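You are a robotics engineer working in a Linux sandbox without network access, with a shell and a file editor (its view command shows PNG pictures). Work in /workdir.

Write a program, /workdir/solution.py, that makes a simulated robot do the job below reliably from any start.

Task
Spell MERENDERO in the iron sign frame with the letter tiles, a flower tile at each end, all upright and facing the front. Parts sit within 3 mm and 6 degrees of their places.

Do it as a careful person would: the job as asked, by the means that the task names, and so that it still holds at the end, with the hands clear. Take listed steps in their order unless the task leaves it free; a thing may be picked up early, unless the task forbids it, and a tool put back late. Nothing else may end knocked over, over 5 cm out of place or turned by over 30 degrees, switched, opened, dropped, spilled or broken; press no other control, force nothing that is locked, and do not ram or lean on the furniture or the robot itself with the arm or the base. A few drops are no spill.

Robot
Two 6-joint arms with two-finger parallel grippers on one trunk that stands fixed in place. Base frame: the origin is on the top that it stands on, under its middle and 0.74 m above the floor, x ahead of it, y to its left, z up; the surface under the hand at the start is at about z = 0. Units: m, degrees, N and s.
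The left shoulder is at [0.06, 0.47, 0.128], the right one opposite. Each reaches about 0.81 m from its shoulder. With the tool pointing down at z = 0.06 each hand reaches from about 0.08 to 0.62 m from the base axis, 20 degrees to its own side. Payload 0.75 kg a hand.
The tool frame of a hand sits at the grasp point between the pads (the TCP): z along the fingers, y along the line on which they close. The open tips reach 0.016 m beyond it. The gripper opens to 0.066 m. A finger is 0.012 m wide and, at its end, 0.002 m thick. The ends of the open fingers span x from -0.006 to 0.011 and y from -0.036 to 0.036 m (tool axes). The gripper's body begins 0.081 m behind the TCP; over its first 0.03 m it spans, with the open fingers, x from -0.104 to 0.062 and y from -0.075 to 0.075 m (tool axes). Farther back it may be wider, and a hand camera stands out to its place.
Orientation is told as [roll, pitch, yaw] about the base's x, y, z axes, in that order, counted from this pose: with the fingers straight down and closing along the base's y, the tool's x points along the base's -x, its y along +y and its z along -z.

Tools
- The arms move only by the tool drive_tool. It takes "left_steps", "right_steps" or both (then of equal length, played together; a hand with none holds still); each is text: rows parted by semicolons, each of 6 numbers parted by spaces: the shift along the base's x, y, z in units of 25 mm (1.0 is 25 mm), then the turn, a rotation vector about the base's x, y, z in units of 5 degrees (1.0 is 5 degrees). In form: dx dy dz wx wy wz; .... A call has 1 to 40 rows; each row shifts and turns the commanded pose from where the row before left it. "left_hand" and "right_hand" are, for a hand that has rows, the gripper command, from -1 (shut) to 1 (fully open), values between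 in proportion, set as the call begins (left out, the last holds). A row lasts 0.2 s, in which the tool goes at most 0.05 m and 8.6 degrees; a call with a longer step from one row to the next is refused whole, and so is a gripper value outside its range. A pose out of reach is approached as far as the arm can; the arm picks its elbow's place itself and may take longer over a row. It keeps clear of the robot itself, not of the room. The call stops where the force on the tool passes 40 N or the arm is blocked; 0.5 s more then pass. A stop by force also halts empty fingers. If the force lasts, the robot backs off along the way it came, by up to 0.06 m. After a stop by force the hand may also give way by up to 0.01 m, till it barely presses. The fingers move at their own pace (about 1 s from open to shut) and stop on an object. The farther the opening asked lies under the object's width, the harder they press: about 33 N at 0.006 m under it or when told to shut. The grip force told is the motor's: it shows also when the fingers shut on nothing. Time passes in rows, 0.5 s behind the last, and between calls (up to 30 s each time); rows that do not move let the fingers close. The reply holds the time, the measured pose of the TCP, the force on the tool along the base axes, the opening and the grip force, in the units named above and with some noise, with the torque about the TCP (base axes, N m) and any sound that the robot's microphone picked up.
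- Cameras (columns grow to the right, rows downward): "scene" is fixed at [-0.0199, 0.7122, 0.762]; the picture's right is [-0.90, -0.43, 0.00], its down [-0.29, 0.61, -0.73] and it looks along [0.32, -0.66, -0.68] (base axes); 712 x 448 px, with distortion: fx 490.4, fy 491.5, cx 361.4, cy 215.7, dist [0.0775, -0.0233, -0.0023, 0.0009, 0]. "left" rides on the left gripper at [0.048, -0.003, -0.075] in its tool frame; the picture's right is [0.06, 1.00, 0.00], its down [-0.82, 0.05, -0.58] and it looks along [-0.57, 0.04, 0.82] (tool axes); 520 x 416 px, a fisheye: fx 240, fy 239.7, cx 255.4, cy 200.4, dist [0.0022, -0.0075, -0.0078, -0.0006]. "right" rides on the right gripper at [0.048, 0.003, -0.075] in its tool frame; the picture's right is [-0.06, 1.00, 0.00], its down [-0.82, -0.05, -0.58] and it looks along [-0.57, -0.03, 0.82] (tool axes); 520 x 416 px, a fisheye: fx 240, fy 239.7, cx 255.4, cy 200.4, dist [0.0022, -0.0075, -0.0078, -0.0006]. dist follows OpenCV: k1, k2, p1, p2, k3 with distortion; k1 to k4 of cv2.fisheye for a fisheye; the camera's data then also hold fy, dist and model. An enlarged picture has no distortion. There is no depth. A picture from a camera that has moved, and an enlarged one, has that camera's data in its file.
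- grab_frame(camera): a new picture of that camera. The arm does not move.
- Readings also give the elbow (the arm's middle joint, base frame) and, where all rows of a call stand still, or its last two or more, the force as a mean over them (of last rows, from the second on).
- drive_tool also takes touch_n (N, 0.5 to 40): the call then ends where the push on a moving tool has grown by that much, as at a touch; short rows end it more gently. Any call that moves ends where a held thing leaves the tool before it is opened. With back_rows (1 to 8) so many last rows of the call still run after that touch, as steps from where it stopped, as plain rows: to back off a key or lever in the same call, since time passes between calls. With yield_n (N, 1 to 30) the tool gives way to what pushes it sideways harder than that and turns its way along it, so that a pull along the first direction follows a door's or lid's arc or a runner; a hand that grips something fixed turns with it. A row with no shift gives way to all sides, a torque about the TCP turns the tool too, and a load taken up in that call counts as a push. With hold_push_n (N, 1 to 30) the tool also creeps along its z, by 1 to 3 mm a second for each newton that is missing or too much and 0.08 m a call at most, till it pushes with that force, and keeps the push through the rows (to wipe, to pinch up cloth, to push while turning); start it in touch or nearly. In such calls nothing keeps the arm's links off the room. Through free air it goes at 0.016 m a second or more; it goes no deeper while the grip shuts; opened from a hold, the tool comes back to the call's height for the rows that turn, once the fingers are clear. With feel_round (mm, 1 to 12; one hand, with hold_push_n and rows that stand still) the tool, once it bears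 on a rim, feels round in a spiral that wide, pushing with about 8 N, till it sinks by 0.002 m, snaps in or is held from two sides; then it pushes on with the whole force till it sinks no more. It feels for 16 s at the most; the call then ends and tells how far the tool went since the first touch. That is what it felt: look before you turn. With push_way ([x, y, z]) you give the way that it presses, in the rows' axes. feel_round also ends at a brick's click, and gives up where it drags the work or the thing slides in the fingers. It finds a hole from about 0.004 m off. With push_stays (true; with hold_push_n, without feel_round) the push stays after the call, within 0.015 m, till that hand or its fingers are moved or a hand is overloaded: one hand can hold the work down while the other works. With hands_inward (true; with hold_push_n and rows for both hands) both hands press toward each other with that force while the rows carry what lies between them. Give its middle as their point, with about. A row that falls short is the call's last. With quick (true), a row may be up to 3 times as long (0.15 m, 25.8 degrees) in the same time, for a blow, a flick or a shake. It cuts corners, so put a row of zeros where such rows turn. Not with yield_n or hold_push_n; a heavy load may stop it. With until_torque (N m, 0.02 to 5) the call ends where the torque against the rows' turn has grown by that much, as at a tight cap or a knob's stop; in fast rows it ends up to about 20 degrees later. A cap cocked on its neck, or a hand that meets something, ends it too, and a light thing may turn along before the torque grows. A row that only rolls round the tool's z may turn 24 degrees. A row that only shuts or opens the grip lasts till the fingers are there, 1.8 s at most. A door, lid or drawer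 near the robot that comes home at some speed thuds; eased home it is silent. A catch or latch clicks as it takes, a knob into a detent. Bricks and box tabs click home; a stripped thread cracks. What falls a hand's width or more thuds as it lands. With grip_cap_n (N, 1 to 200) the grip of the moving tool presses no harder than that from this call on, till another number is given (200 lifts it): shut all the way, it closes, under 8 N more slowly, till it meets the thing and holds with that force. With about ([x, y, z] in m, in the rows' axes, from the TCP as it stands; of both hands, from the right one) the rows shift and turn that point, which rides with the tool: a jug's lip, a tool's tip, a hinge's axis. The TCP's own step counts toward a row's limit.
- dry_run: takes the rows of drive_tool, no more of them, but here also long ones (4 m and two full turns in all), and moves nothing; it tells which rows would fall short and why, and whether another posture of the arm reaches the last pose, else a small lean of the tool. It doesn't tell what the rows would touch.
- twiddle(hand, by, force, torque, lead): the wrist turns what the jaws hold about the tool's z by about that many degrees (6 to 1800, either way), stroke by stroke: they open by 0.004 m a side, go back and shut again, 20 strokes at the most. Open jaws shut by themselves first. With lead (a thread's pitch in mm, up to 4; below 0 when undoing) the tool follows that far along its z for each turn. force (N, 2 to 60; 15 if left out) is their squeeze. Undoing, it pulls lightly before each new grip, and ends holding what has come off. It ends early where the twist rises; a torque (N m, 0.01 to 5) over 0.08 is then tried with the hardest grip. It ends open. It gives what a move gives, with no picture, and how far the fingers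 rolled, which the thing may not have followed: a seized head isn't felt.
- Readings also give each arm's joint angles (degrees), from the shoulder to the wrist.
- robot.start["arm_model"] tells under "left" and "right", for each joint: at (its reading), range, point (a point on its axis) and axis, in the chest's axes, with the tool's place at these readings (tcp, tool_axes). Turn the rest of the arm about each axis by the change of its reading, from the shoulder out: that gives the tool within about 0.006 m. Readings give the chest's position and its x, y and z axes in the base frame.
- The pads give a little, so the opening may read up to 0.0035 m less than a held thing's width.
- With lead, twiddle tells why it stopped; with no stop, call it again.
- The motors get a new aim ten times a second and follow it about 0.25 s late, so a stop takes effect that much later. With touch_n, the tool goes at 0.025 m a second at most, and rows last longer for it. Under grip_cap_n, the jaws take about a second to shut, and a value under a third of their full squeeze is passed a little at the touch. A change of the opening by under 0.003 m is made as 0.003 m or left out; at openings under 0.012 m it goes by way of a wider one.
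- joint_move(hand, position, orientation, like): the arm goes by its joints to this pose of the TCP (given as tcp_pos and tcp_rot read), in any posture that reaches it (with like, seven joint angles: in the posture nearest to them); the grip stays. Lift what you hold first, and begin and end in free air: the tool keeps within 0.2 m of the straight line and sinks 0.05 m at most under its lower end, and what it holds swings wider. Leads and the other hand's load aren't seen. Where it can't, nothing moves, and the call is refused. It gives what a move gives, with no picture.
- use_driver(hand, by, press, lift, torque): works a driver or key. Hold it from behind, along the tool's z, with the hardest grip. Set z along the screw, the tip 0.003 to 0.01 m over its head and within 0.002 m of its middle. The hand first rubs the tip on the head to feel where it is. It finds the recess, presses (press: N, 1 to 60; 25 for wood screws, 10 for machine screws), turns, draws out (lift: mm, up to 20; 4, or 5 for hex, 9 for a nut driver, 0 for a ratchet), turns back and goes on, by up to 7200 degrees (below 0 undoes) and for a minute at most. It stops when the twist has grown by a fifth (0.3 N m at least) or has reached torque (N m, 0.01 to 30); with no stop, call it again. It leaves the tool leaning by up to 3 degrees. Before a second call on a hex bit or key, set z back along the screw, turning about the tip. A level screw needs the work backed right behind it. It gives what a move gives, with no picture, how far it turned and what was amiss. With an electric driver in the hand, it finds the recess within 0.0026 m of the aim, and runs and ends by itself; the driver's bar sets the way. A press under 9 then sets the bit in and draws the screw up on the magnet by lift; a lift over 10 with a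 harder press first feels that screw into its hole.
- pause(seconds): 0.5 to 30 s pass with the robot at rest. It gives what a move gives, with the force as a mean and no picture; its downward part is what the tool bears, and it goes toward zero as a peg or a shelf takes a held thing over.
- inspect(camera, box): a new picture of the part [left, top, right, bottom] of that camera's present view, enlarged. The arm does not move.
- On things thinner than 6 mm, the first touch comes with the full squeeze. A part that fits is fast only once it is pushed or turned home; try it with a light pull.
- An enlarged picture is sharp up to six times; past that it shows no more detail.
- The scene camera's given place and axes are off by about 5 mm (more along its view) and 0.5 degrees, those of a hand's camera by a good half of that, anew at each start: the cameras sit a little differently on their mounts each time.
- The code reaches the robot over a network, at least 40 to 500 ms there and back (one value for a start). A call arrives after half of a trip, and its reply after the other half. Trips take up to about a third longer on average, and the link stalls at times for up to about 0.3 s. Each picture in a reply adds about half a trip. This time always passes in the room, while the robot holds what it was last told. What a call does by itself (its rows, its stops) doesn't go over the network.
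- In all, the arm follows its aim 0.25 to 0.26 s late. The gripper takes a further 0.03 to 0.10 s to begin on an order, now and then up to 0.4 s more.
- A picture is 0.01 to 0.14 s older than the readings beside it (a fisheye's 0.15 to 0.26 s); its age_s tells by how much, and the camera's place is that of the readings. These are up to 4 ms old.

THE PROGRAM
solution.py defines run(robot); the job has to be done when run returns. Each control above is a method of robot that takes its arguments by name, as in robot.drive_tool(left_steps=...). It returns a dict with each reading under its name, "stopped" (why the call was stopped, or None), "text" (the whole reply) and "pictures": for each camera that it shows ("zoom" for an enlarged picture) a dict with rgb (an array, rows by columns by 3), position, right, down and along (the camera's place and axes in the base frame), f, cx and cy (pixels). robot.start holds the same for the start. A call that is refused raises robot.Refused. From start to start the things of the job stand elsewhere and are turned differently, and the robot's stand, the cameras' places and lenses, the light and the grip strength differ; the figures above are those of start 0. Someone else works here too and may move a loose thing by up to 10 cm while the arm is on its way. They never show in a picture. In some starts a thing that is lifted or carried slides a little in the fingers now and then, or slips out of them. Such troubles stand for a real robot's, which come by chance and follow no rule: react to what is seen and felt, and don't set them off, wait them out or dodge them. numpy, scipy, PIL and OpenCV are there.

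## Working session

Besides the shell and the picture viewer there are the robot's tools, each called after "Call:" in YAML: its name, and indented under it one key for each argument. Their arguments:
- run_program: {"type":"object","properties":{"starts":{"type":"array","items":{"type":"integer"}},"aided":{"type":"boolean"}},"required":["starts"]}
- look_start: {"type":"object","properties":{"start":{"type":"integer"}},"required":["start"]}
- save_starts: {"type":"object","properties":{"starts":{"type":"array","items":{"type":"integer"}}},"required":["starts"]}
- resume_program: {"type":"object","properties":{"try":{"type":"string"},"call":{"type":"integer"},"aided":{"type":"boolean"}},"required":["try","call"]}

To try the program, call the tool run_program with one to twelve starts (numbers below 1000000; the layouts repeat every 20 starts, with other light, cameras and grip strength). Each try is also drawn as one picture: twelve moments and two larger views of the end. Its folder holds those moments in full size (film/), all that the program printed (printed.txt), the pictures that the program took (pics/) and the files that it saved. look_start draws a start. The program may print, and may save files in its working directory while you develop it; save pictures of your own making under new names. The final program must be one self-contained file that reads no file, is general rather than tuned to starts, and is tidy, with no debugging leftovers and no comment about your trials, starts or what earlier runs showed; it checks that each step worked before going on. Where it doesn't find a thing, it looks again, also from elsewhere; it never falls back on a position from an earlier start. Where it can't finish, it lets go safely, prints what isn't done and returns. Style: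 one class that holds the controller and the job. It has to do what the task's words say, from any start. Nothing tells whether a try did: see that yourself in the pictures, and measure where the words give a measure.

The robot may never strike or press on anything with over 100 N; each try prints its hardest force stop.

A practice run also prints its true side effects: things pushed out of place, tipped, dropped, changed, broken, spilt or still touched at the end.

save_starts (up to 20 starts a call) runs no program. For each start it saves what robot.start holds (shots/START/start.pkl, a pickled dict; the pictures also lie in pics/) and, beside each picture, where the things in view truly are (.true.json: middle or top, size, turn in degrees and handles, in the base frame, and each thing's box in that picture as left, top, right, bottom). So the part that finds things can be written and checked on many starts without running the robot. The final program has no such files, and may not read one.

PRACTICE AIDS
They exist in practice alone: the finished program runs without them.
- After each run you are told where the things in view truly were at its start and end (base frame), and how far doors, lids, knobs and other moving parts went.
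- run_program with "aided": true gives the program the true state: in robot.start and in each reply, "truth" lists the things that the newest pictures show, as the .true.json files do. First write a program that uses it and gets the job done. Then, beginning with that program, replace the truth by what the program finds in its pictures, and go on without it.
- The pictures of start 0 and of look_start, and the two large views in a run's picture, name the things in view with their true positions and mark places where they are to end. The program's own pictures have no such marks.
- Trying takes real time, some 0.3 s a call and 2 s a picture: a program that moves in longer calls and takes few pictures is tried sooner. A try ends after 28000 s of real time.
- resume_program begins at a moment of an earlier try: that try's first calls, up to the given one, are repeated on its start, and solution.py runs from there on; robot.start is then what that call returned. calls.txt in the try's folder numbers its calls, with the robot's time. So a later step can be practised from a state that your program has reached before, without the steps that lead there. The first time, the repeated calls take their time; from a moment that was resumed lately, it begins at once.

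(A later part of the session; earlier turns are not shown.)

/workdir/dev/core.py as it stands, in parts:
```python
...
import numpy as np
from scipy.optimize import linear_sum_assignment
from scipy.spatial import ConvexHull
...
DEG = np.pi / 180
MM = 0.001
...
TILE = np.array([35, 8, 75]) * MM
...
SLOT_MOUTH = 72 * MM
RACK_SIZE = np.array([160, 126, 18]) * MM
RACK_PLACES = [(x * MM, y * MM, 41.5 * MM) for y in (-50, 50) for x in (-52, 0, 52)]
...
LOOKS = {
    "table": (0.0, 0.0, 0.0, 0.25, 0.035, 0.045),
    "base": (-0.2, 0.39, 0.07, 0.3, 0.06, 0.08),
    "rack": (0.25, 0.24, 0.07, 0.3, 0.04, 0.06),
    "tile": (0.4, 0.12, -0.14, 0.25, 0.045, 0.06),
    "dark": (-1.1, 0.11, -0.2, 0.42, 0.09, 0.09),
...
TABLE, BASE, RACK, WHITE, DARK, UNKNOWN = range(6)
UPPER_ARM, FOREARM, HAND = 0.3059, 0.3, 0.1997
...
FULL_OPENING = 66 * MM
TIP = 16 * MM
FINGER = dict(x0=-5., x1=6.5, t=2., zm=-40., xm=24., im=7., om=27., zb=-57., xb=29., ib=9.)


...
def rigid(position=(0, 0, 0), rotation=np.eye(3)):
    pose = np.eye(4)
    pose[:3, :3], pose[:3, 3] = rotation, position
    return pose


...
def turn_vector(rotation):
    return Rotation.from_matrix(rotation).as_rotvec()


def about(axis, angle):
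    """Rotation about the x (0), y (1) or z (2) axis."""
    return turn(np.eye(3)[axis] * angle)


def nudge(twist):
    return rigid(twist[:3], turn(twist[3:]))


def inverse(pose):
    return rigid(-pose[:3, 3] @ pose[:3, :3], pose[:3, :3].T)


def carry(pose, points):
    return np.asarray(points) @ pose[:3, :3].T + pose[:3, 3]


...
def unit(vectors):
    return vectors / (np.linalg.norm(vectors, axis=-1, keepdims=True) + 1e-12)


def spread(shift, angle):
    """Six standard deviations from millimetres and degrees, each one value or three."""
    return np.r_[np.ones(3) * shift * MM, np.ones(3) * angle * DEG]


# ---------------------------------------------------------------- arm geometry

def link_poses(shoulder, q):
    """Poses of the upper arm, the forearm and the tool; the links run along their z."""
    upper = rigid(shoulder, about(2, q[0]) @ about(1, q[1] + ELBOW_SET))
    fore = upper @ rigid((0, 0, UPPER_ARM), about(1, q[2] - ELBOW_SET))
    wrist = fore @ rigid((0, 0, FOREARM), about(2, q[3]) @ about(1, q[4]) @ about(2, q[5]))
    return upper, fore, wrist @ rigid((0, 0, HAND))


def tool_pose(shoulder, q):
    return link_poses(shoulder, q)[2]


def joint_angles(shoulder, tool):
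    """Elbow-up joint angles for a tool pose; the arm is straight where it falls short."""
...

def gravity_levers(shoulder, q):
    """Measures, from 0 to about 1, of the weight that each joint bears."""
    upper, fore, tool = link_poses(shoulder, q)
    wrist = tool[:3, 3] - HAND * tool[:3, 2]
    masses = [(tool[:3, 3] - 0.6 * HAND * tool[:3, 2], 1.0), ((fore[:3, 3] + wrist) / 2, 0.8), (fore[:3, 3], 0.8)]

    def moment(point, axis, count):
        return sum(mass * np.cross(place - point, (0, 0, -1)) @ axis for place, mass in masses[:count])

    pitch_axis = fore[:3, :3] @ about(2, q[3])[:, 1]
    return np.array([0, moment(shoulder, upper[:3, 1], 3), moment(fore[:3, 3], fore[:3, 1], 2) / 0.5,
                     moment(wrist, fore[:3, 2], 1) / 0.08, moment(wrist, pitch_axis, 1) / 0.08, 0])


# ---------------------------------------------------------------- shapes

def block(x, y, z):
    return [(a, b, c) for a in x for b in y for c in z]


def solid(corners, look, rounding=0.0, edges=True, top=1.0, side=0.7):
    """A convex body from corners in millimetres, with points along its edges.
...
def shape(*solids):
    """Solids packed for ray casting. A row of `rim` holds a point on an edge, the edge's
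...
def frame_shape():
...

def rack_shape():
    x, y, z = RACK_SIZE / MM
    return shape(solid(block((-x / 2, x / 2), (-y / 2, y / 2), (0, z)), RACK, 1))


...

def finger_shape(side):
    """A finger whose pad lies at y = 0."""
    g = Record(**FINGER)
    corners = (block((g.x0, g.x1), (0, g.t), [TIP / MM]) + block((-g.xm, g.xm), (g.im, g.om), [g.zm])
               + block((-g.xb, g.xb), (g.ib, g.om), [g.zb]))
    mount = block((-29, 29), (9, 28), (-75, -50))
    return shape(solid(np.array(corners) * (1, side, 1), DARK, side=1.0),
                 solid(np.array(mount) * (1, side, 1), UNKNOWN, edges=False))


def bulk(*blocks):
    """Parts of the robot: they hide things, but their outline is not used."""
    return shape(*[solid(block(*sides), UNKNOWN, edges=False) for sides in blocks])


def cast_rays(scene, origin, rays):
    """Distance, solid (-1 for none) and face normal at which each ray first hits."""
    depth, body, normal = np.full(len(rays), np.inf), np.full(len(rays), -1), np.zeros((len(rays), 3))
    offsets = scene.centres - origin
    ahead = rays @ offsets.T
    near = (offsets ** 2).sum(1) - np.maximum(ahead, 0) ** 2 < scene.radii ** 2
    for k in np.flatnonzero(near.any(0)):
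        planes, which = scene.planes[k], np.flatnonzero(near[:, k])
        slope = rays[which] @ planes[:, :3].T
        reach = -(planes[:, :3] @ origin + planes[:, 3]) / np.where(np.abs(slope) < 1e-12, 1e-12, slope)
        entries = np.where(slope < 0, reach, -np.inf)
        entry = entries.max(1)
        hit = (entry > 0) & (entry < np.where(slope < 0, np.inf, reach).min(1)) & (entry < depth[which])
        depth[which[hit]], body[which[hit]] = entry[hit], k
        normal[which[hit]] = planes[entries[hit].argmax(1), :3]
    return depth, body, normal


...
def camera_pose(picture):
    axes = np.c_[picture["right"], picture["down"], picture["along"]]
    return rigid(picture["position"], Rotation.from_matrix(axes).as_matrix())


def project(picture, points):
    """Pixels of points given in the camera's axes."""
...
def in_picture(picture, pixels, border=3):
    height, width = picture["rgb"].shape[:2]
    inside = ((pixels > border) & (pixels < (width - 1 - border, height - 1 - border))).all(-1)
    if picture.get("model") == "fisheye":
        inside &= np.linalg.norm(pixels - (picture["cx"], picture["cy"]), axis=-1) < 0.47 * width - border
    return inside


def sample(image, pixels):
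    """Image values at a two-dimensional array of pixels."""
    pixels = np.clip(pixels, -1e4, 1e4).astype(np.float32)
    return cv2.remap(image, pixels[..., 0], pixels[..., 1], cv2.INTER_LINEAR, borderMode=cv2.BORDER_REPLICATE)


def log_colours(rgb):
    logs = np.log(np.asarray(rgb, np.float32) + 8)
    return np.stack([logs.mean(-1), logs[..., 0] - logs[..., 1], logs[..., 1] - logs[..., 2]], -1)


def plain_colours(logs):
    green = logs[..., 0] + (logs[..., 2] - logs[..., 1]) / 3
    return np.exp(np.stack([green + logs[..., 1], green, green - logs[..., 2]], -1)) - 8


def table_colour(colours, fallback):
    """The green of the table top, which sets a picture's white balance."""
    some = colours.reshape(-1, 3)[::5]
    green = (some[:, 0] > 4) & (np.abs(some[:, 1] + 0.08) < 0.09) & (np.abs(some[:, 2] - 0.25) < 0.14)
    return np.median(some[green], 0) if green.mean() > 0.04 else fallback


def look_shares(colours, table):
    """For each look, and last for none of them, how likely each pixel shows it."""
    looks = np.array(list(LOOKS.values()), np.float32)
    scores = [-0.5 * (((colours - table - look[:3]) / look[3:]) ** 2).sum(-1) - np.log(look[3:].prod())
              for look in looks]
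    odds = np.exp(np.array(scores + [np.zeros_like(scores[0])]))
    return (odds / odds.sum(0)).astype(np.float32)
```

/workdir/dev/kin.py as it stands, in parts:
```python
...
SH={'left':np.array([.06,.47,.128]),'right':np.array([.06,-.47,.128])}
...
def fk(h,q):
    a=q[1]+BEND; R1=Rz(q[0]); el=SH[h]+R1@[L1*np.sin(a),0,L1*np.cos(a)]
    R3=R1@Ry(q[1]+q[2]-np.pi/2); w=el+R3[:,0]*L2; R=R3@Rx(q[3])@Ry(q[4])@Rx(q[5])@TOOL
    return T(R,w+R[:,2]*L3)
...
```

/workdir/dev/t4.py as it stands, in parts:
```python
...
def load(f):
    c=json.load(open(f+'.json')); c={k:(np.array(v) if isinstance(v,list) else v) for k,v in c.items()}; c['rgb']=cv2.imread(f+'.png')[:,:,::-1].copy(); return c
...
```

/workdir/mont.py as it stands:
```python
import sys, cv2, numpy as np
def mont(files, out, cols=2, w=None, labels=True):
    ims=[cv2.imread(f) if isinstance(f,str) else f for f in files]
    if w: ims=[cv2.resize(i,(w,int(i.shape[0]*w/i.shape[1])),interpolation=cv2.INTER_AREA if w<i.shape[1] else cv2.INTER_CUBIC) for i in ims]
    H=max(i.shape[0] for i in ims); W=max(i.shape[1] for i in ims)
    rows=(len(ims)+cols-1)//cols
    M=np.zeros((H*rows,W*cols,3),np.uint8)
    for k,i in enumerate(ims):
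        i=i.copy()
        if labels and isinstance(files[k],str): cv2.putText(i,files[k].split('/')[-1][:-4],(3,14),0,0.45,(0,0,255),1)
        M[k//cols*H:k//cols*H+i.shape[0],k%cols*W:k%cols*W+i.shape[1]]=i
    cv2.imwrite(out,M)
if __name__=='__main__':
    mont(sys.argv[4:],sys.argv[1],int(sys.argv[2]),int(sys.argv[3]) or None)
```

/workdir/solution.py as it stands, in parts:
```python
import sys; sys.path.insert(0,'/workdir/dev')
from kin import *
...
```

View /workdir/pics/a.png

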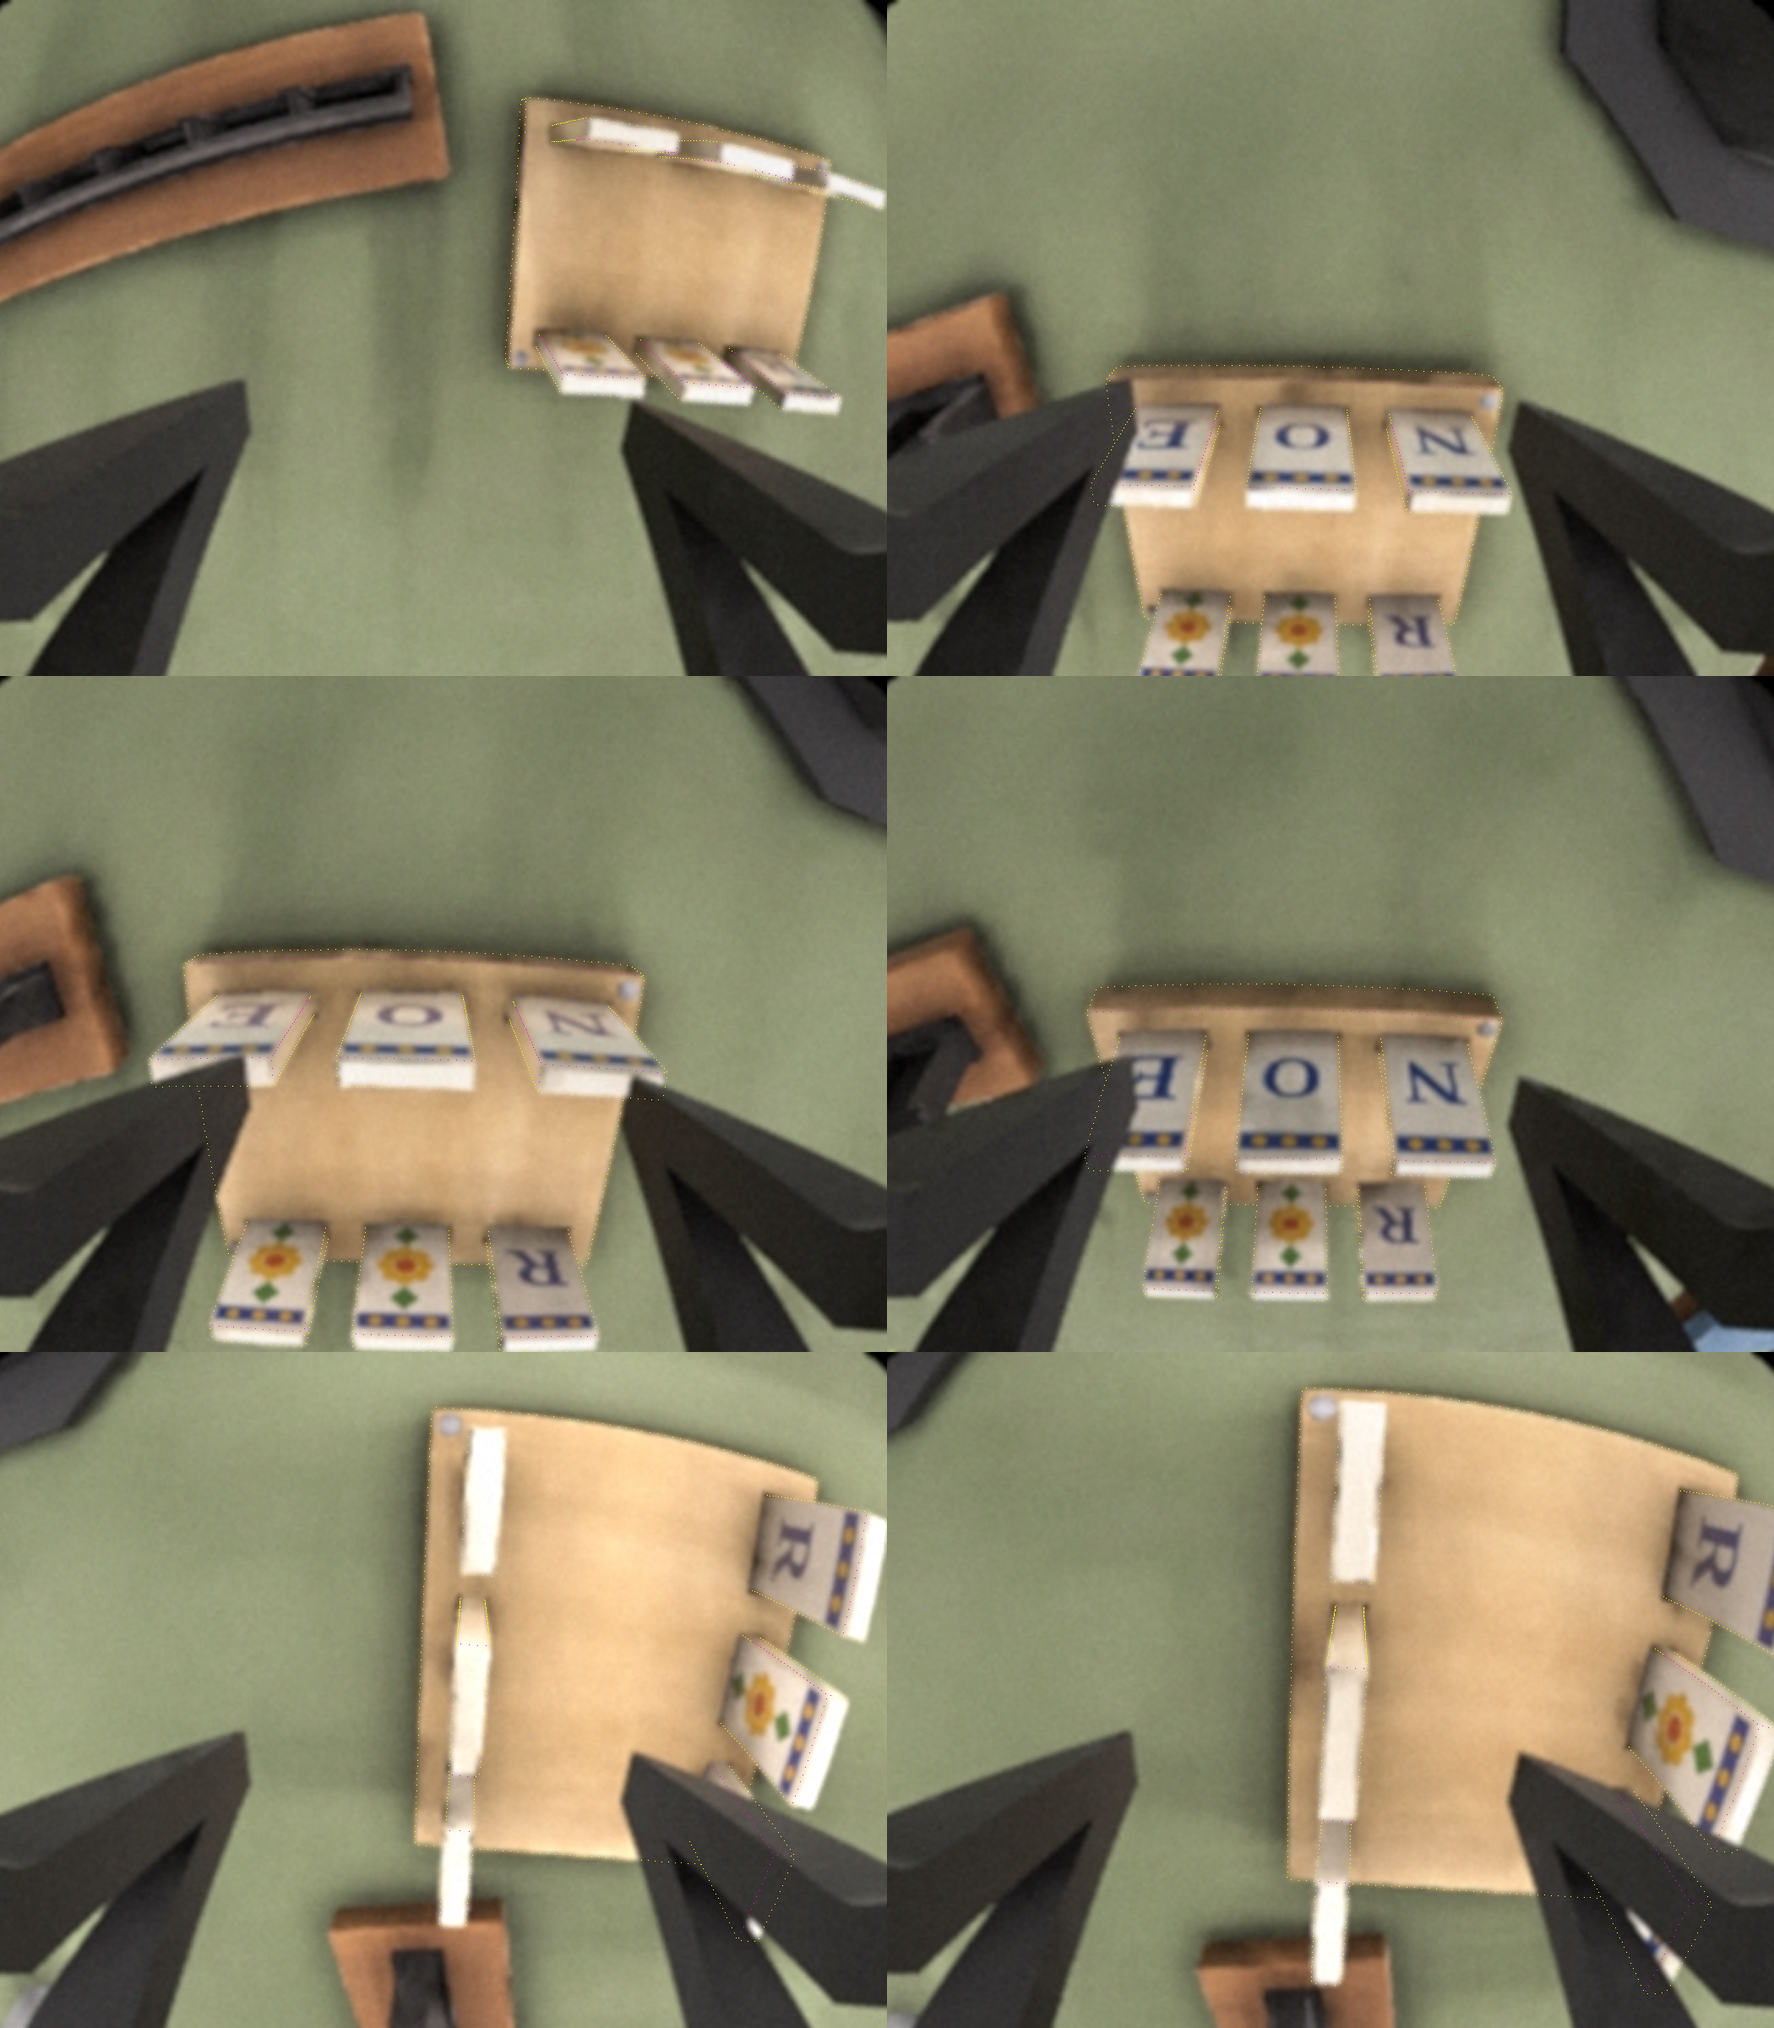

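```bash
cd /workdir/dev; python3 - <<'E'
s=open('core.py').read()
s=s.replace("RACK_SIZE = np.array([160, 126, 18]) * MM","RACK_SIZE = np.array([164, 133, 17]) * MM\nFRAME_SIZE = np.array([468, 80, 20]) * MM")
s=s.replace('''TIP = 16 * MM
FINGER = dict(x0=-5., x1=6.5, t=2., zm=-40., xm=24., im=7., om=27., zb=-57., xb=29., ib=9.)
''','''PINCH = np.array([3.4, 0, 16]) * MM  # middle of the fingertips, in the tool's axes
''')
s=s.replace('''def carry(pose, points):''','''def adjoint(pose):
    """Takes a twist in a pose's own axes to the axes in which the pose is given."""
    rotation = pose[:3, :3]
    return np.block([[rotation, np.cross(pose[:3, 3], rotation.T).T], [np.zeros((3, 3)), rotation]])


def carry(pose, points):''')
a=s.index('def gravity_levers'); b=s.index('# ---------------------------------------------------------------- shapes')
s=s[:a]+'''def joint_twists(shoulder, q):
    """The twist about the base's origin that each joint gives the tool, one to a column."""
    upper, fore, tool = link_poses(shoulder, q)
    wrist = carry(tool, (0, 0, -HAND))
    axes = np.array([(0, 0, 1), upper[:3, 1], fore[:3, 1], fore[:3, 2],
                     fore[:3, :3] @ about(2, q[3])[:, 1], tool[:3, 2]])
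    return np.c_[np.cross([shoulder, shoulder, fore[:3, 3], wrist, wrist, wrist], axes), axes].T


def gravity_levers(shoulder, q):
    """Measures, up to about 1, of the weight that each joint bears."""
    _, fore, tool = link_poses(shoulder, q)
    places = [fore[:3, 3], carry(fore, (0, 0, FOREARM / 2)), carry(tool, (-0.015, 0, -0.6 * HAND))]
    borne = np.array([[0, 0.8, 0, 0, 0, 0], [0, 0.8, 1.6, 0, 0, 0], [0, 1, 2, 12, 12, 12]])
    wrenches = np.c_[np.tile((0, 0, -1), (3, 1)), np.cross(places, (0, 0, -1))]
    return (wrenches @ joint_twists(shoulder, q) * borne).sum(0)


'''+s[b:]
a=s.index('def rack_shape'); b=s.index('def cast_rays')
s=s[:a]+'''def finger_shape(side):
    """A finger whose pad lies at y = 0; only its front part has a known outline."""
    waist = block((-14.8, 15.1), (3.6, 18.2), [-20])
    front = block((-1.8, 8.6), [0], [16]) + waist
    back = waist + block((-23, 20), (5.5, 29), [-41]) + block((-30, 23), (7, 29), (-50, -72))
    parts = [solid(np.array(front) * (1, side, 1), DARK, side=1.0),
             solid(np.array(back) * (1, side, 1), UNKNOWN, edges=False)]
    parts[0].lines = [line for line in parts[0].lines if line[:, 2].max() > -15 * MM]
    return shape(*parts)


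def bulk(*blocks):
    """Bodies that hide things, but whose outline is not used."""
    return shape(*[solid(block(*sides), UNKNOWN, edges=False) for sides in blocks])


SHAPES = {
    "frame": frame_shape(),
    "rack": shape(solid(block(*np.outer(RACK_SIZE / MM, (-0.5, 0.5)) + [[0], [0], [RACK_SIZE[2] / MM / 2]]), RACK, 1)),
    "tile": shape(solid(block(*np.outer(TILE / MM, (-0.5, 0.5))), WHITE, 0.3, side=0.8)),
    "table": shape(solid(block((-60, 800), (-760, 760), (-20, 0)), TABLE, edges=False)),
    "finger+": finger_shape(1),
    "finger-": finger_shape(-1),
    "hand": bulk(((-30, 30), (-76, 76), (-100, -72)), ((38, 61), (-12, 12), (-94, -71)),
                 ((-118, -55), (-27, 27), (-145, -90)), ((-55, 35), (-35, 35), (-225, -100))),
    "link": bulk(((-35, 35), (-40, 40), (-20, 325))),
    "foot": bulk(((-105, 105), (-105, 105), (0, 25)), ((-65, 65), (-65, 65), (0, 160))),
    "mast": bulk(((-50, 50), (-50, 50), (0, 70)), ((-60, 25), (-25, 25), (0, 900))),
}


'''+s[b:]
s=s.replace("from scipy.optimize","from scipy.linalg import block_diag\nfrom scipy.ndimage import gaussian_filter1d\nfrom scipy.optimize")
s+='''

def edge_responses(view, edges, offsets):
    """How strongly the picture shows each expected edge at these pixel offsets across it."""
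    across = edges.across[:, None]
    line = edges.pixels[:, None] + across * offsets[:, None]
    along = across[..., ::-1] * (1, -1)
    slope = sum(sample(view.smooth, line + shift * along + across) - sample(view.smooth, line + shift * along - across)
                for shift in (-1.5, 0, 1.5)) / 3
    means = np.array([look[:3] for look in LOOKS.values()]) + view.table
    ahead, behind = (plain_colours(means[looks] + np.outer(np.log(shades), (1, 0, 0)))
                     for looks, shades in zip(edges.looks, edges.shades))
    step, grey = ahead - behind, unit(ahead + behind)
    light = grey * (step * grey).sum(1, keepdims=True)
    trust = np.where((edges.looks == DARK).any(0) | (edges.looks[0] == edges.looks[1]), 1, 0.08)[:, None]
    responses = (slope * unit(step - light + trust * light)[:, None]).sum(2)
    return np.where(np.linalg.norm(step, axis=1)[:, None] > 1, responses, np.abs(slope.sum(2)) / 1.7)


def best_guess(score, size, rounds, random):
    """Cross-entropy search over standard normal variables; score takes guesses and the round."""
    mean, scatter = np.zeros(size), np.eye(size) * 1.3
    for step in range(rounds):
        guesses = random.multivariate_normal(mean, scatter, 300, method="cholesky")
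        guesses[0] = mean
        best = guesses[np.argsort(score(guesses, step) - 0.004 * (guesses ** 2).sum(1))[-25:]]
        mean, scatter = best.mean(0), 1.5 * np.cov(best.T) + 0.002 * np.eye(size)
    return mean


class SignSetter:
    """Finds the frame and the tiles, reads the tiles and sets them in their slots."""

    def __init__(self, robot):
        self.robot = robot
        self.random = np.random.default_rng(0)
        self.state, self.covariance = np.zeros(0), np.zeros((0, 0))
        self.arms = [self.new_arm("left", 1), self.new_arm("right", -1)]
        self.scene_eye = self.new_thing(None, None, camera_pose(robot.start["pictures"]["scene"]), spread(5, 0.5))
        self.frame, self.racks, self.tiles = None, [], []
        self.table_colours = {}
        self.take_readings(robot.start)

    # ------------------------------------------------------------ the filter

    def new_states(self, deviations):
        self.state = np.r_[self.state, np.zeros(len(deviations))]
        self.covariance = block_diag(self.covariance, np.diag(np.square(deviations)))
        return slice(len(self.state) - len(deviations), len(self.state))

    def new_thing(self, kind, parent, base, deviations, **more):
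        """Something that lies at `base` on its parent, but for a small unknown twist."""
        return Record(kind=kind, parent=parent, base=base, at=self.new_states(deviations), **more)

    def new_arm(self, name, side):
        start = self.robot.start
        arm = Record(kind="arm", name=name, side=side, shoulder=np.array([0.06, 0.47 * side, 0.128]),
                     offsets=self.new_states(np.array([1, 1.2, 1.2, 1.5, 1.5, 1.5]) * DEG),
                     sag=self.new_states(np.array([0, 1.2, 1, 1, 1, 0.5]) * DEG), q=None, held=None)
        arm.tool = self.new_thing("hand", arm, np.eye(4), WOBBLE)
        mount = inverse(read_pose(start, name)) @ camera_pose(start["pictures"][name])
        arm.eye = self.new_thing(None, arm.tool, mount, spread(2, 0.25))
        arm.fingers = [self.new_thing(kind, arm.tool, np.eye(4), spread((0, 0.15, 0), 0))
                       for kind in ("finger+", "finger-")]
        return arm

    def locate(self, thing, state=None):
        """A thing's pose, and the twist about the base's origin that each state entry gives it."""
        state = self.state if state is None else state
        if thing is None:
            return np.eye(4), np.zeros((6, len(state)))
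        if thing.kind == "arm":
            q = thing.q + state[thing.offsets] + state[thing.sag] * thing.levers
            twists = np.zeros((6, len(state)))
            twists[:, thing.offsets] = joint_twists(thing.shoulder, q)
            twists[:, thing.sag] = twists[:, thing.offsets] * thing.levers
            return tool_pose(thing.shoulder, q), twists
        pose, twists = self.locate(thing.parent, state)
        pose = pose @ thing.base @ nudge(state[thing.at])
        twists[:, thing.at] = adjoint(pose)
        return pose, twists

    def pose(self, thing):
        return self.locate(thing)[0]

    def loosen(self, thing, deviations, keep=1.0):
        """Adds doubt about a thing's pose, keeping only a share of what is known of it."""
        self.state[thing.at] *= keep
        self.covariance[thing.at] *= np.reshape(keep, (-1, 1))
        self.covariance[:, thing.at] *= keep
        self.covariance[thing.at, thing.at] += np.diag(np.square(deviations))

    def attach(self, thing, parent, pose=None):
        """Lets a thing ride on a new parent from now on, at a new pose if one is given."""
        present, twists = self.locate(thing)
        pose = present if pose is None else pose
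        carrier, carrier_twists = self.locate(parent)
        change = np.eye(len(self.state))
        change[thing.at] = adjoint(inverse(pose)) @ (twists - carrier_twists)
        self.covariance = change @ self.covariance @ change.T
        self.state[thing.at] = 0
        thing.parent, thing.base = parent, inverse(carrier) @ pose

    def take_readings(self, reply):
        for arm in self.arms:
            arm.read = read_pose(reply, arm.name)
            q = joint_angles(arm.shoulder, arm.read)
            if arm.q is not None:
                keep = wobble_kept(q - arm.q)
                self.loosen(arm.tool, WOBBLE * np.sqrt(1 - keep ** 2), keep)
            arm.q, arm.levers = q, gravity_levers(arm.shoulder, q)
            arm.width = reply[arm.name + "_gripper_width"]
            for finger, side in zip(arm.fingers, (1, -1)):
                finger.base = rigid((0, side * arm.width / 2, 0))

    # ------------------------------------------------------------ seeing

    def things(self):
        return [thing for thing in [self.frame, *self.racks, *self.tiles] if thing is not None]

    def robot_parts(self, arms, state=None):
        parts = [("mast", np.eye(4))]
        for arm in self.arms:
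            parts.append(("foot", rigid(arm.shoulder * (1, 1, 0))))
        for arm in arms:
            parts += [("link", link) for link in link_poses(arm.shoulder, arm.q)[:2]]
            parts += [(part.kind, self.locate(part, state)[0]) for part in [arm.tool, *arm.fingers]]
        return parts

    def scene(self, state=None, without=()):
        """All solids in the base's axes, for casting rays."""
        parts = [(thing.kind, self.locate(thing, state)[0], thing) for thing in self.things()
                 if not any(thing is other for other in without)]
        parts += [(kind, pose, None) for kind, pose in [("table", np.eye(4))] + self.robot_parts(self.arms, state)]
        scene = Record(planes=[], centres=[], radii=[], looks=[], shades=[], owners=[])
        for kind, pose, thing in parts:
            form = SHAPES[kind]
            normals = form.planes[..., :3] @ pose[:3, :3].T
            planes = np.dstack([normals, form.planes[..., 3] - normals @ pose[:3, 3]])
            scene.planes += [faces[:count] for faces, count in zip(planes, form.faces)]
            scene.centres += list(carry(pose, form.bounds.mean(1)))
            scene.radii += list(np.linalg.norm(np.ptp(form.bounds, axis=1), axis=1) / 2)
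            scene.looks += form.looks
            scene.shades += form.shades
        scene.centres, scene.radii = np.array(scene.centres), np.array(scene.radii)
        scene.looks, scene.shades = np.array(scene.looks + [UNKNOWN]), np.array(scene.shades + [(1, 1)])
        return scene

    def new_view(self, arm, picture):
        """Prepares a picture of an arm's camera, or of the scene camera if arm is None."""
        eye, holder = (arm.eye, arm.read) if arm else (self.scene_eye, np.eye(4))
        smooth = cv2.GaussianBlur(picture["rgb"].astype(np.float32), (0, 0), 0.7)
        colours = log_colours(smooth)
        table = table_colour(colours, self.table_colours.get(eye.at.start, np.array([4.9, -0.08, 0.25])))
        self.table_colours[eye.at.start] = table
        return Record(picture=picture, eye=eye, lens=inverse(holder @ eye.base) @ camera_pose(picture),
                      smooth=smooth, table=table, shares=look_shares(colours, table))

    def camera(self, view, state=None):
        return self.locate(view.eye, state)[0] @ view.lens

    def edges(self, view, group, state):
        """Points on the visible edges of some things, what lies beside them, and their slopes in the state."""
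        eye, eye_twists = self.locate(view.eye, state)
        to_camera = inverse(eye @ view.lens)
        origin, focal = (eye @ view.lens)[:3, 3], view.picture["f"]
        rows, twists = [], []
        for number, thing in enumerate(group):
            pose, own_twists = self.locate(thing, state)
            twists.append(own_twists - eye_twists)
            rim = SHAPES[thing.kind].rim
            rays = rim[:, :3] - carry(inverse(pose), origin)
            side = np.cross(unit(rays), rim[:, 3:6])
            facing = np.c_[(rays * rim[:, 6:9]).sum(1), (rays * rim[:, 9:12]).sum(1)] < 0
            length = np.linalg.norm(side, axis=1) * MM * focal / np.linalg.norm(rays, axis=1)
            chosen = facing.any(1) & (np.diff(np.cumsum(length) // 5, prepend=0) > 0)
            rim, side, both = rim[chosen], unit(side[chosen]), facing[chosen].all(1)[:, None]
            outward = rim[:, 6:9] + rim[:, 9:12]
            side *= np.sign((side * outward).sum(1))[:, None]
            rounded = rim[:, :3] + rim[:, 12:13] * (np.where(both, unit(outward), side) - outward)
            rows.append(np.c_[carry(pose, rim[:, :3]), carry(pose, rounded), side @ pose[:3, :3].T,
                              rim[:, 3:6] @ pose[:3, :3].T, rim[:, 13] + 1000 * number])
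        rows = np.vstack(rows)
        local = carry(to_camera, rows[:, 3:6])
        rows = rows[in_picture(view.picture, project(view.picture, local)) & (local[:, 2] > 0.01)]
        scene, rays = self.scene(state), unit(rows[:, :3] - origin)
        distance = np.linalg.norm(rows[:, :3] - origin, axis=1)
        clear = cast_rays(scene, origin, rays)[0] > distance - 0.5 * MM
        rows, rays, distance = rows[clear], rays[clear], distance[clear]
        hits = [cast_rays(scene, origin, unit(rays + sign * rows[:, 6:9] * 2.5 / focal)) for sign in (1, -1)]
        depths, bodies, normals = (np.array(pair) for pair in zip(*hits))
        looks = scene.looks[bodies]
        shades = np.where(normals[..., 2] > 0.6, scene.shades[bodies, 0], scene.shades[bodies, 1])
        distinct = (looks[0] != looks[1]) | (np.isin(looks[0], (WHITE, DARK)) & (shades[0] != shades[1]))
        keep = distinct & (looks != UNKNOWN).all(0) & (depths.min(0) > distance - 0.02)
        rows = rows[keep]
        points = rows[:, 3:6]
        pixels = project(view.picture, carry(to_camera, points))
        slopes = np.stack([project(view.picture, carry(to_camera, points + 1e-5 * axis)) - pixels
                           for axis in np.eye(3)], 2) / 1e-5
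        across = unit((slopes @ rows[:, 9:12, None])[..., 0])[:, ::-1] * (1, -1)
        across *= np.sign((across * (slopes @ rows[:, 6:9, None])[..., 0]).sum(1))[:, None]
        owners, lines = rows[:, 12].astype(int) // 1000, rows[:, 12].astype(int)
        moves = np.dstack([slopes, np.cross(points[:, None], slopes)]) @ np.array(twists)[owners]
        return Record(pixels=pixels, across=across, looks=looks[:, keep], shades=shades[:, keep], owners=owners,
                      lines=lines, scale=focal / distance[keep] * MM, moves=moves,
                      slopes=(across[..., None] * moves).sum(1))

    def main_modes(self, slopes, count=7):
        """The changes of state, one deviation each, that move these pixels most."""
        values, vectors = np.linalg.eigh(self.covariance)
        root = vectors * np.sqrt(np.maximum(values, 0))
        moved = slopes @ root
        return root @ np.linalg.eigh(moved.T @ moved)[1][:, -count:]

    def fit_colours(self, view, edges, doubt):
        """The change of state after which the colours beside the edges are most as expected."""
        used = np.flatnonzero(edges.looks[0] != edges.looks[1])
        used = used[::len(used) // 250 + 1]
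        modes = self.main_modes(edges.slopes[used])
        moves = np.tile(edges.moves[used] @ modes, (2, 1, 1))
        pixels = np.vstack([edges.pixels[used] + sign * 2.5 * edges.across[used] for sign in (1, -1)])
        looks = edges.looks[:, used].ravel()
        blurs = np.geomspace(min(doubt / 2, 8), 1, 8)

        def score(guesses, step):
            places = pixels + np.moveaxis(moves @ guesses.T, 2, 0)
            return sum(sample(cv2.GaussianBlur(view.shares[look], (0, 0), blurs[step]), places[:, looks == look]).sum(1)
                       for look in set(looks)) / len(looks)

        return modes @ best_guess(score, modes.shape[1], len(blurs), self.random)

    def fit_responses(self, view, edges, shift, weights, reach):
        """A further change of state that lays the edges on the strongest contrasts near them."""
        offsets = np.arange(-reach, reach + 0.1, 0.5)
        gains = np.log1p(np.maximum(edge_responses(view, edges, offsets), 0) / 4).astype(np.float32)
        modes = self.main_modes(edges.slopes) * shift
        moves, rows = edges.slopes @ modes, np.arange(len(gains))
        blurs = np.geomspace(reach / 2, 0.5, 7)

        def score(guesses, step):
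            columns = np.clip(np.rint((guesses @ moves.T + reach) * 2), 0, len(offsets) - 1).astype(int)
            return gaussian_filter1d(gains, blurs[step], axis=1)[rows, columns] @ weights / weights.sum()

        return modes @ best_guess(score, modes.shape[1], len(blurs), self.random)

    def fit(self, view, group):
        """Fits things to a picture. Gives the new filter state and how much of each outline was found."""
        state = self.state.copy()
        result = Record(state=self.state, covariance=self.covariance, found=np.zeros(len(group)),
                        counts=np.zeros(len(group)), total=0.0)
        for stage in ("colours", "responses", "wide", "narrow"):
            edges = self.edges(view, group, state)
            if (edges.looks[0] != edges.looks[1]).sum() < 10:
                return result
            _, line, counts = np.unique(edges.lines, return_inverse=True, return_counts=True)
            strong = edges.looks[0] != edges.looks[1]
            deviation = np.hypot(0.3, 0.15 * edges.scale) * np.where(strong, 1, 1.5)
            weights = 1 / deviation ** 2 / np.maximum(counts[line] / 3, 1)
            doubt = np.percentile(np.sqrt((edges.slopes @ self.covariance * edges.slopes).sum(1).clip(0)), 90)
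            if stage == "colours":
                if doubt > 4:
                    state += self.fit_colours(view, edges, doubt)
            elif stage == "responses":
                if doubt > 1:
                    shift = min(1, 4 / doubt)
                    state += self.fit_responses(view, edges, shift, np.sqrt(weights), np.ceil(3 * doubt * shift))
            else:
                offsets, strength = nearest_peaks(view, edges, 3 if stage == "wide" else 2)
                weights *= strength ** 2 / (strength ** 2 + 36)
                measured = offsets + edges.slopes @ (state - self.state)
                for width in (3, 2, 2):
                    misses = measured - edges.slopes @ (state - self.state)
                    robust = weights / (1 + (misses / deviation / width) ** 2) ** 2
                    information = edges.slopes.T @ (edges.slopes * robust[:, None])
                    covariance = np.linalg.solve(np.eye(len(state)) + self.covariance @ information, self.covariance)
                    state = self.state + covariance @ edges.slopes.T @ (robust * measured)
        good = (np.abs(misses) < 3 * deviation) & (strength > 4)
        result.state, result.covariance = state, (covariance + covariance.T) / 2
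        result.counts = np.bincount(edges.owners[strong], minlength=len(group))
        result.found = np.bincount(edges.owners[strong], good[strong], len(group)) / np.maximum(result.counts, 1)
        result.total = good[strong].mean()
        result.edges, result.good = edges, good
        return result
'''
s=s.replace('''def best_guess(''','''def nearest_peaks(view, edges, reach):
    """Offset in pixels and strength of the contrast nearest to each expected edge."""
    offsets = np.arange(-reach - 0.5, reach + 0.6, 0.5)
    responses = edge_responses(view, edges, offsets)
    before, middle, after = responses[:, :-2], responses[:, 1:-1], responses[:, 2:]
    peaks = np.where((middle >= before) & (middle > after), middle.clip(0), 0)
    best = np.arange(len(peaks)), (peaks * np.exp(-0.5 * (offsets[1:-1] / reach) ** 2)).argmax(1)
    between = 0.25 * (after - before)[best] / np.maximum((2 * middle - before - after)[best], 1e-3)
    return offsets[1:-1][best[1]] + between.clip(-0.3, 0.3), peaks[best]


def best_guess(''')
s=s.replace('''# ---------------------------------------------------------------- arm geometry
''','''# ---------------------------------------------------------------- arm geometry

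WOBBLE = spread(1, 0.2)  # the part of a hand's pose error that no calibration explains


def wobble_kept(change):
    """The share of that error which is still the same after the joints have changed by so much."""
    return np.exp(-np.linalg.norm(change) / (40 * DEG) - 0.002)


def read_pose(reply, name):
    angles = Rotation.from_euler("xyz", reply[name + "_tcp_rot"], degrees=True)
    return rigid(reply[name + "_tcp_pos"], angles.as_matrix() * (-1, 1, -1))

''')
open('core.py','w').write(s)
E
cat > dbg.py <<'E'
import sys; sys.path[:0]=['/workdir/dev','/workdir']
import pickle,time
from core import *
from mont import mont
np.set_printoptions(linewidth=200,suppress=True,precision=2)
def draw(view,res,scale=2,gain=1.3,txt=''):
    im=(255*(view.picture['rgb'][:,:,::-1]/255.)**(1/gain)).astype(np.uint8)
    im=cv2.resize(im,None,fx=scale,fy=scale,interpolation=cv2.INTER_CUBIC)
    for r in (res if isinstance(res,list) else [res]):
      if hasattr(r,'edges'):
        e=r.edges
        for p,g,a,b in zip(e.pixels,r.good,*e.looks):
            x,y=((p+0.5)*scale-0.5).round().astype(int); im[y:y+2,x:x+2]=((0,255,0) if a!=b else (255,255,0)) if g else ((0,0,255) if a!=b else (255,0,255))
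    cv2.putText(im,txt,(5,22),0,0.7,(0,255,255),2)
    return im
def terr(A,B):
    D=inverse(B)@A; return np.r_[D[:3,3]/MM,turn_vector(D[:3,:3])/DEG]
E
cat > t10.py <<'E'
from dbg import *
import kin
q=np.array([.3,.2,1.5,.2,1.1,.4]); print(np.abs(kin.fk('left',q)-tool_pose(kin.SH['left'],q)).max(), joint_angles(kin.SH['left'],kin.fk('left',q))-q, gravity_levers(kin.SH['left'],q))
log=pickle.load(open(sys.argv[1]+'/log.pkl','rb'))
S=SignSetter(Record(start=log[0][2])); tr=log[0][2]['truth']
f=[t for t in tr if 'frame' in t['name']][0]; F=rigid(f['centre'][:2]+[0],about(2,f['yaw']*DEG))
S.frame=S.new_thing('frame',None,F,spread((10,10,0.2),(0.05,0.05,3)))
for sg in(1,-1):
    ts=np.array([t['centre'] for t in tr if 'tile' in t['name'] and t['centre'][1]*sg>0]); c=(ts.min(0)+ts.max(0))/2; M=rigid([c[0],c[1],0],about(2,-np.pi/2))
    r=S.new_thing('rack',None,M,spread((10,10,0.2),(0.05,0.05,3))); S.racks.append(r)
    for p in RACK_PLACES:
        if np.linalg.norm(ts-carry(M,p),axis=1).min()<.01: S.tiles.append(S.new_thing('tile',r,rigid(p),spread((.5,.5,.1),(.7,.3,.7))))
ims=[]
for n,k,r in log:
    if 'left_tcp_pos' in r: S.take_readings(r)
    for c,p in r['pictures'].items():
        src=k.get('camera',c); arm={'left':S.arms[0],'right':S.arms[1],'scene':None}[src]
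        t0=time.time(); v=S.new_view(arm,p); out=[]; txt=''
        before=S.camera(v)
        for g in ([arm.fingers] if arm else [])+[[S.frame]]+[[r]+[t for t in S.tiles if t.parent is r] for r in S.racks]:
            res=S.fit(v,g); out.append(res); txt+=' %s %.2f/%d'%(g[0].kind[:2],res.total,res.counts.sum())
            if res.total>.5: S.state,S.covariance=res.state,res.covariance
        print(len(ims),c,txt,'%.1fs'%(time.time()-t0),'jump',terr(S.camera(v),before),'fr',terr(S.pose(S.frame),F)[[0,1,5]], 'eps',S.state[arm.tool.at]/spread(1,1) if arm else '')
        ims.append(draw(v,out,txt=str(len(ims))+txt))
for a in S.arms: print(S.state[a.offsets]/DEG,S.state[a.sag]/DEG,S.state[a.eye.at]/spread(1,1))
pickle.dump(ims,open('/tmp/ims.pkl','wb'))
E
python3 t10.py ../runs/004_start7
```

```text
1.1102230246251565e-16 [-0.  0.  0.  0. -0. -0.] [ 0.    0.76  0.91 -0.09  0.47  0.06]
0 scene  fr 0.64/299 ra 0.68/129 ra 0.85/115 0.3s jump [-0.17 -0.16 -0.58 -0.04  0.04 -0.05] fr [-0.85 -0.6   0.09] eps 
1 right  fi 0.97/70 fr 0.46/341 ra 0.95/22 ra 0.91/99 0.3s jump [-2.56 -0.34 -3.99 -1.32  0.22 -1.07] fr [-0.17  0.4   0.08] eps [ 0.02  0.03  0.01  0.01 -0.02 -0.01]
2 left  fi 1.00/71 fr 0.65/249 ra 0.67/187 ra 0.00/0 0.2s jump [-0.17 -1.07 -4.64  0.94  0.67  2.33] fr [-2.18 -1.91  0.06] eps [-0.13 -0.11 -0.07 -0.06  0.03  0.02]
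3 left  fi 1.00/65 fr 0.55/85 ra 0.80/216 ra 0.00/0 0.2s jump [ 2.17 -2.74 -0.91  0.72 -0.08 -0.6 ] fr [-1.48 -4.22  0.43] eps [ 0.29  0.9  -0.12  0.18  0.28  0.02]
4 left  fi 0.99/71 fr 0.53/122 ra 0.80/226 ra 0.00/0 0.2s jump [ 1.24 -0.15 -0.76  0.02 -0.16 -0.19] fr [-1.44 -4.45  0.48] eps [ 0.27  1.23 -0.41  0.25  0.21  0.01]
5 left  fi 0.96/70 fr 0.36/100 ra 0.82/236 ra 0.00/0 0.2s jump [ 0.39 -0.4  -0.78  0.43  0.28  0.06] fr [-1.11 -4.66  0.51] eps [ 0.23  0.89 -0.22 -0.03  0.13  0.03]
6 left  fi 0.97/71 fr 0.83/184 ra 0.96/223 ra 0.85/13 0.2s jump [ 0.14 -0.13 -0.84 -0.13 -0.2  -0.49] fr [-0.72 -4.3   0.52] eps [ 0.62 -0.17 -0.5   0.15 -0.02 -0.14]
7 left  fi 0.97/71 fr 0.78/165 ra 0.96/249 ra 0.00/0 0.2s jump [ 0.29 -0.34 -0.14  0.01  0.02 -0.  ] fr [-0.57 -4.31  0.52] eps [ 0.89  0.06 -0.28  0.1  -0.   -0.12]
8 left  fi 0.96/70 fr 0.54/125 ra 0.96/252 ra 0.00/0 0.2s jump [ 2.2  -1.79 -1.96 -0.4  -0.18 -0.05] fr [-0.15 -3.72  0.48] eps [ 1.93  0.59 -0.8   0.17 -0.24 -0.04]
9 left  fi 1.00/71 fr 0.00/0 ra 0.92/249 ra 0.00/0 0.1s jump [-0.81  1.35  0.31  0.14 -0.12  0.04] fr [ 0.23 -3.43  0.47] eps [-0.98 -0.32 -0.32  0.02  0.06  0.07]
10 left  fi 0.98/60 fr 0.00/0 ra 0.92/230 ra 0.00/0 0.1s jump [ 0.53  0.02 -0.06  0.06 -0.1  -0.13] fr [ 0.07 -3.32  0.45] eps [-0.34  0.36 -0.15  0.12  0.05 -0.02]
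11 left  fi 0.97/71 fr 0.63/135 ra 0.92/99 ra 0.00/0 0.1s jump [-1.26  0.44 -0.11  0.12  0.13 -0.12] fr [-0.44 -3.37  0.42] eps [ 0.01 -0.43 -0.17 -0.01  0.07 -0.17]
12 left  fi 1.00/71 fr 0.74/175 ra 0.82/92 ra 0.00/0 0.2s jump [-0.65  0.49 -0.59  0.15  0.08 -0.16] fr [-0.55 -3.41  0.41] eps [ 0.13 -0.64 -0.48  0.03  0.13 -0.27]
13 zoom  fi 0.00/0 fr 0.87/297 ra 0.00/0 ra 0.00/0 0.1s jump [ 0.04  0.23 -0.03  0.07 -0.04 -0.03] fr [-0.48 -3.38  0.42] eps [-0.01 -0.67 -0.51  0.07  0.17 -0.27]
14 left  fi 0.99/69 fr 0.81/241 ra 0.80/90 ra 0.00/0 0.2s jump [-0.07  0.62 -0.07  0.11 -0.13  0.07] fr [-0.37 -3.2   0.41] eps [-0.36 -0.58 -0.56  0.1   0.2  -0.1 ]
15 zoom  fi 0.00/0 fr 0.64/213 ra 0.00/0 ra 0.00/0 0.1s jump [ 0.01 -0.2   0.05 -0.05  0.03  0.04] fr [-0.41 -3.26  0.42] eps [-0.26 -0.59 -0.51  0.07  0.18 -0.08]
16 left  fi 0.98/63 fr 0.73/196 ra 0.71/51 ra 0.00/0 0.2s jump [-0.39  0.08 -0.35  0.    0.22  0.03] fr [-0.44 -3.27  0.41] eps [-0.06 -0.38 -0.64 -0.11  0.12 -0.14]
17 zoom  fi 0.00/0 fr 0.52/164 ra 0.00/0 ra 0.00/0 0.1s jump [-0.29 -0.03 -0.08 -0.01  0.07  0.01] fr [-0.53 -3.29  0.4 ] eps [ 0.04 -0.5  -0.68 -0.16  0.11 -0.18]
18 left  fi 1.00/71 fr 0.76/217 ra 0.79/73 ra 0.00/0 0.2s jump [-1.07  0.42 -0.25  0.03  0.04 -0.06] fr [-0.82 -3.31  0.39] eps [ 0.01 -0.83 -0.49 -0.06  0.07 -0.16]
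19 left  fi 0.92/50 fr 0.78/385 ra 0.56/36 ra 0.00/0 0.2s jump [ 0.75  2.13  0.11  0.46 -0.35 -0.25] fr [-0.88 -3.26  0.37] eps [-0.7   0.1  -0.39  0.32  0.36 -0.04]
20 left  fi 0.96/54 fr 0.81/317 ra 0.59/81 ra 0.00/0 0.2s jump [ 0.67  0.8  -0.02  0.27 -0.13 -0.12] fr [-0.93 -3.33  0.37] eps [-0.59  0.42 -0.39  0.31  0.38 -0.03]
21 zoom  fi 0.00/0 fr 0.80/189 ra 0.00/0 ra 0.00/0 0.1s jump [-0.1  -0.13  0.08 -0.06  0.01 -0.  ] fr [-0.92 -3.32  0.37] eps [-0.61  0.36 -0.3   0.3   0.34 -0.04]
22 left  fi 1.00/55 fr 0.48/170 ra 0.83/36 ra 0.00/0 0.2s jump [ 0.22 -0.19  0.54  0.04 -0.02  0.02] fr [-0.91 -3.38  0.37] eps [-0.62  0.46  0.31  0.24  0.3   0.  ]
23 zoom  fi 0.00/0 fr 0.79/101 ra 0.00/0 ra 0.00/0 0.1s jump [ 0.17 -0.66 -0.75  0.01 -0.05  0.17] fr [-0.66 -3.32  0.38] eps [0.26 0.72 0.08 0.19 0.31 0.17]
24 left  fi 0.99/71 fr 0.62/306 ra 0.88/32 ra 0.90/30 0.2s jump [ 0.45 -0.2   0.47 -0.06 -0.01 -0.39] fr [-0.66 -3.48  0.35] eps [-0.1   0.51  0.38  0.19 -0.04 -0.27]
25 zoom  fi 0.00/0 fr 0.82/315 ra 0.00/0 ra 0.00/0 0.1s jump [-0.09  0.08 -0.14  0.02 -0.   -0.03] fr [-0.66 -3.48  0.35] eps [-0.08  0.43  0.25  0.21 -0.03 -0.29]
26 left  fi 0.96/71 fr 0.57/299 ra 0.00/0 ra 0.98/50 0.2s jump [ 0.86 -0.81  0.06 -0.31 -0.06 -0.06] fr [-0.46 -3.19  0.37] eps [ 0.36  0.62  0.47  0.15 -0.25 -0.13]
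27 left  fi 0.43/49 fr 0.75/204 ra 0.78/169 ra 0.00/0 0.2s jump [ 0.22  0.67 -1.13 -0.02 -0.17 -0.07] fr [-0.45 -3.2   0.36] eps [ 0.13  0.06 -1.11  0.16 -0.04  0.01]
28 left  fi 1.00/65 fr 0.78/206 ra 0.82/175 ra 0.00/0 0.2s jump [ 0.25  0.12  0.02  0.   -0.03 -0.02] fr [-0.44 -3.18  0.36] eps [ 0.08  0.25 -1.15  0.19 -0.04  0.01]
[ 0.39  0.05  0.05 -1.    2.07  1.4 ] [ 0.    0.03 -0.48  0.38  0.52  0.02] [-0.28  0.39 -2.5  -0.25  0.04  0.14]
[ 0.93 -0.23  0.2  -1.21 -0.34 -0.4 ] [ 0.   -0.17  0.12 -0.08 -0.01  0.  ] [-3.21  0.11 -3.66  0.02 -0.06 -0.05]
```

```bash
cd /workdir/dev; cat > show.py <<'E'
import sys,pickle; sys.path.insert(0,'/workdir')
from mont import mont
ims=pickle.load(open('/tmp/ims.pkl','rb')); ix=[int(a) for a in sys.argv[2:]]
mont([ims[i] for i in ix],'/workdir/pics/a.png',int(sys.argv[1]),2000//int(sys.argv[1]))
E
python3 show.py 2 1 2 13 17
```

```text
(no output)
```

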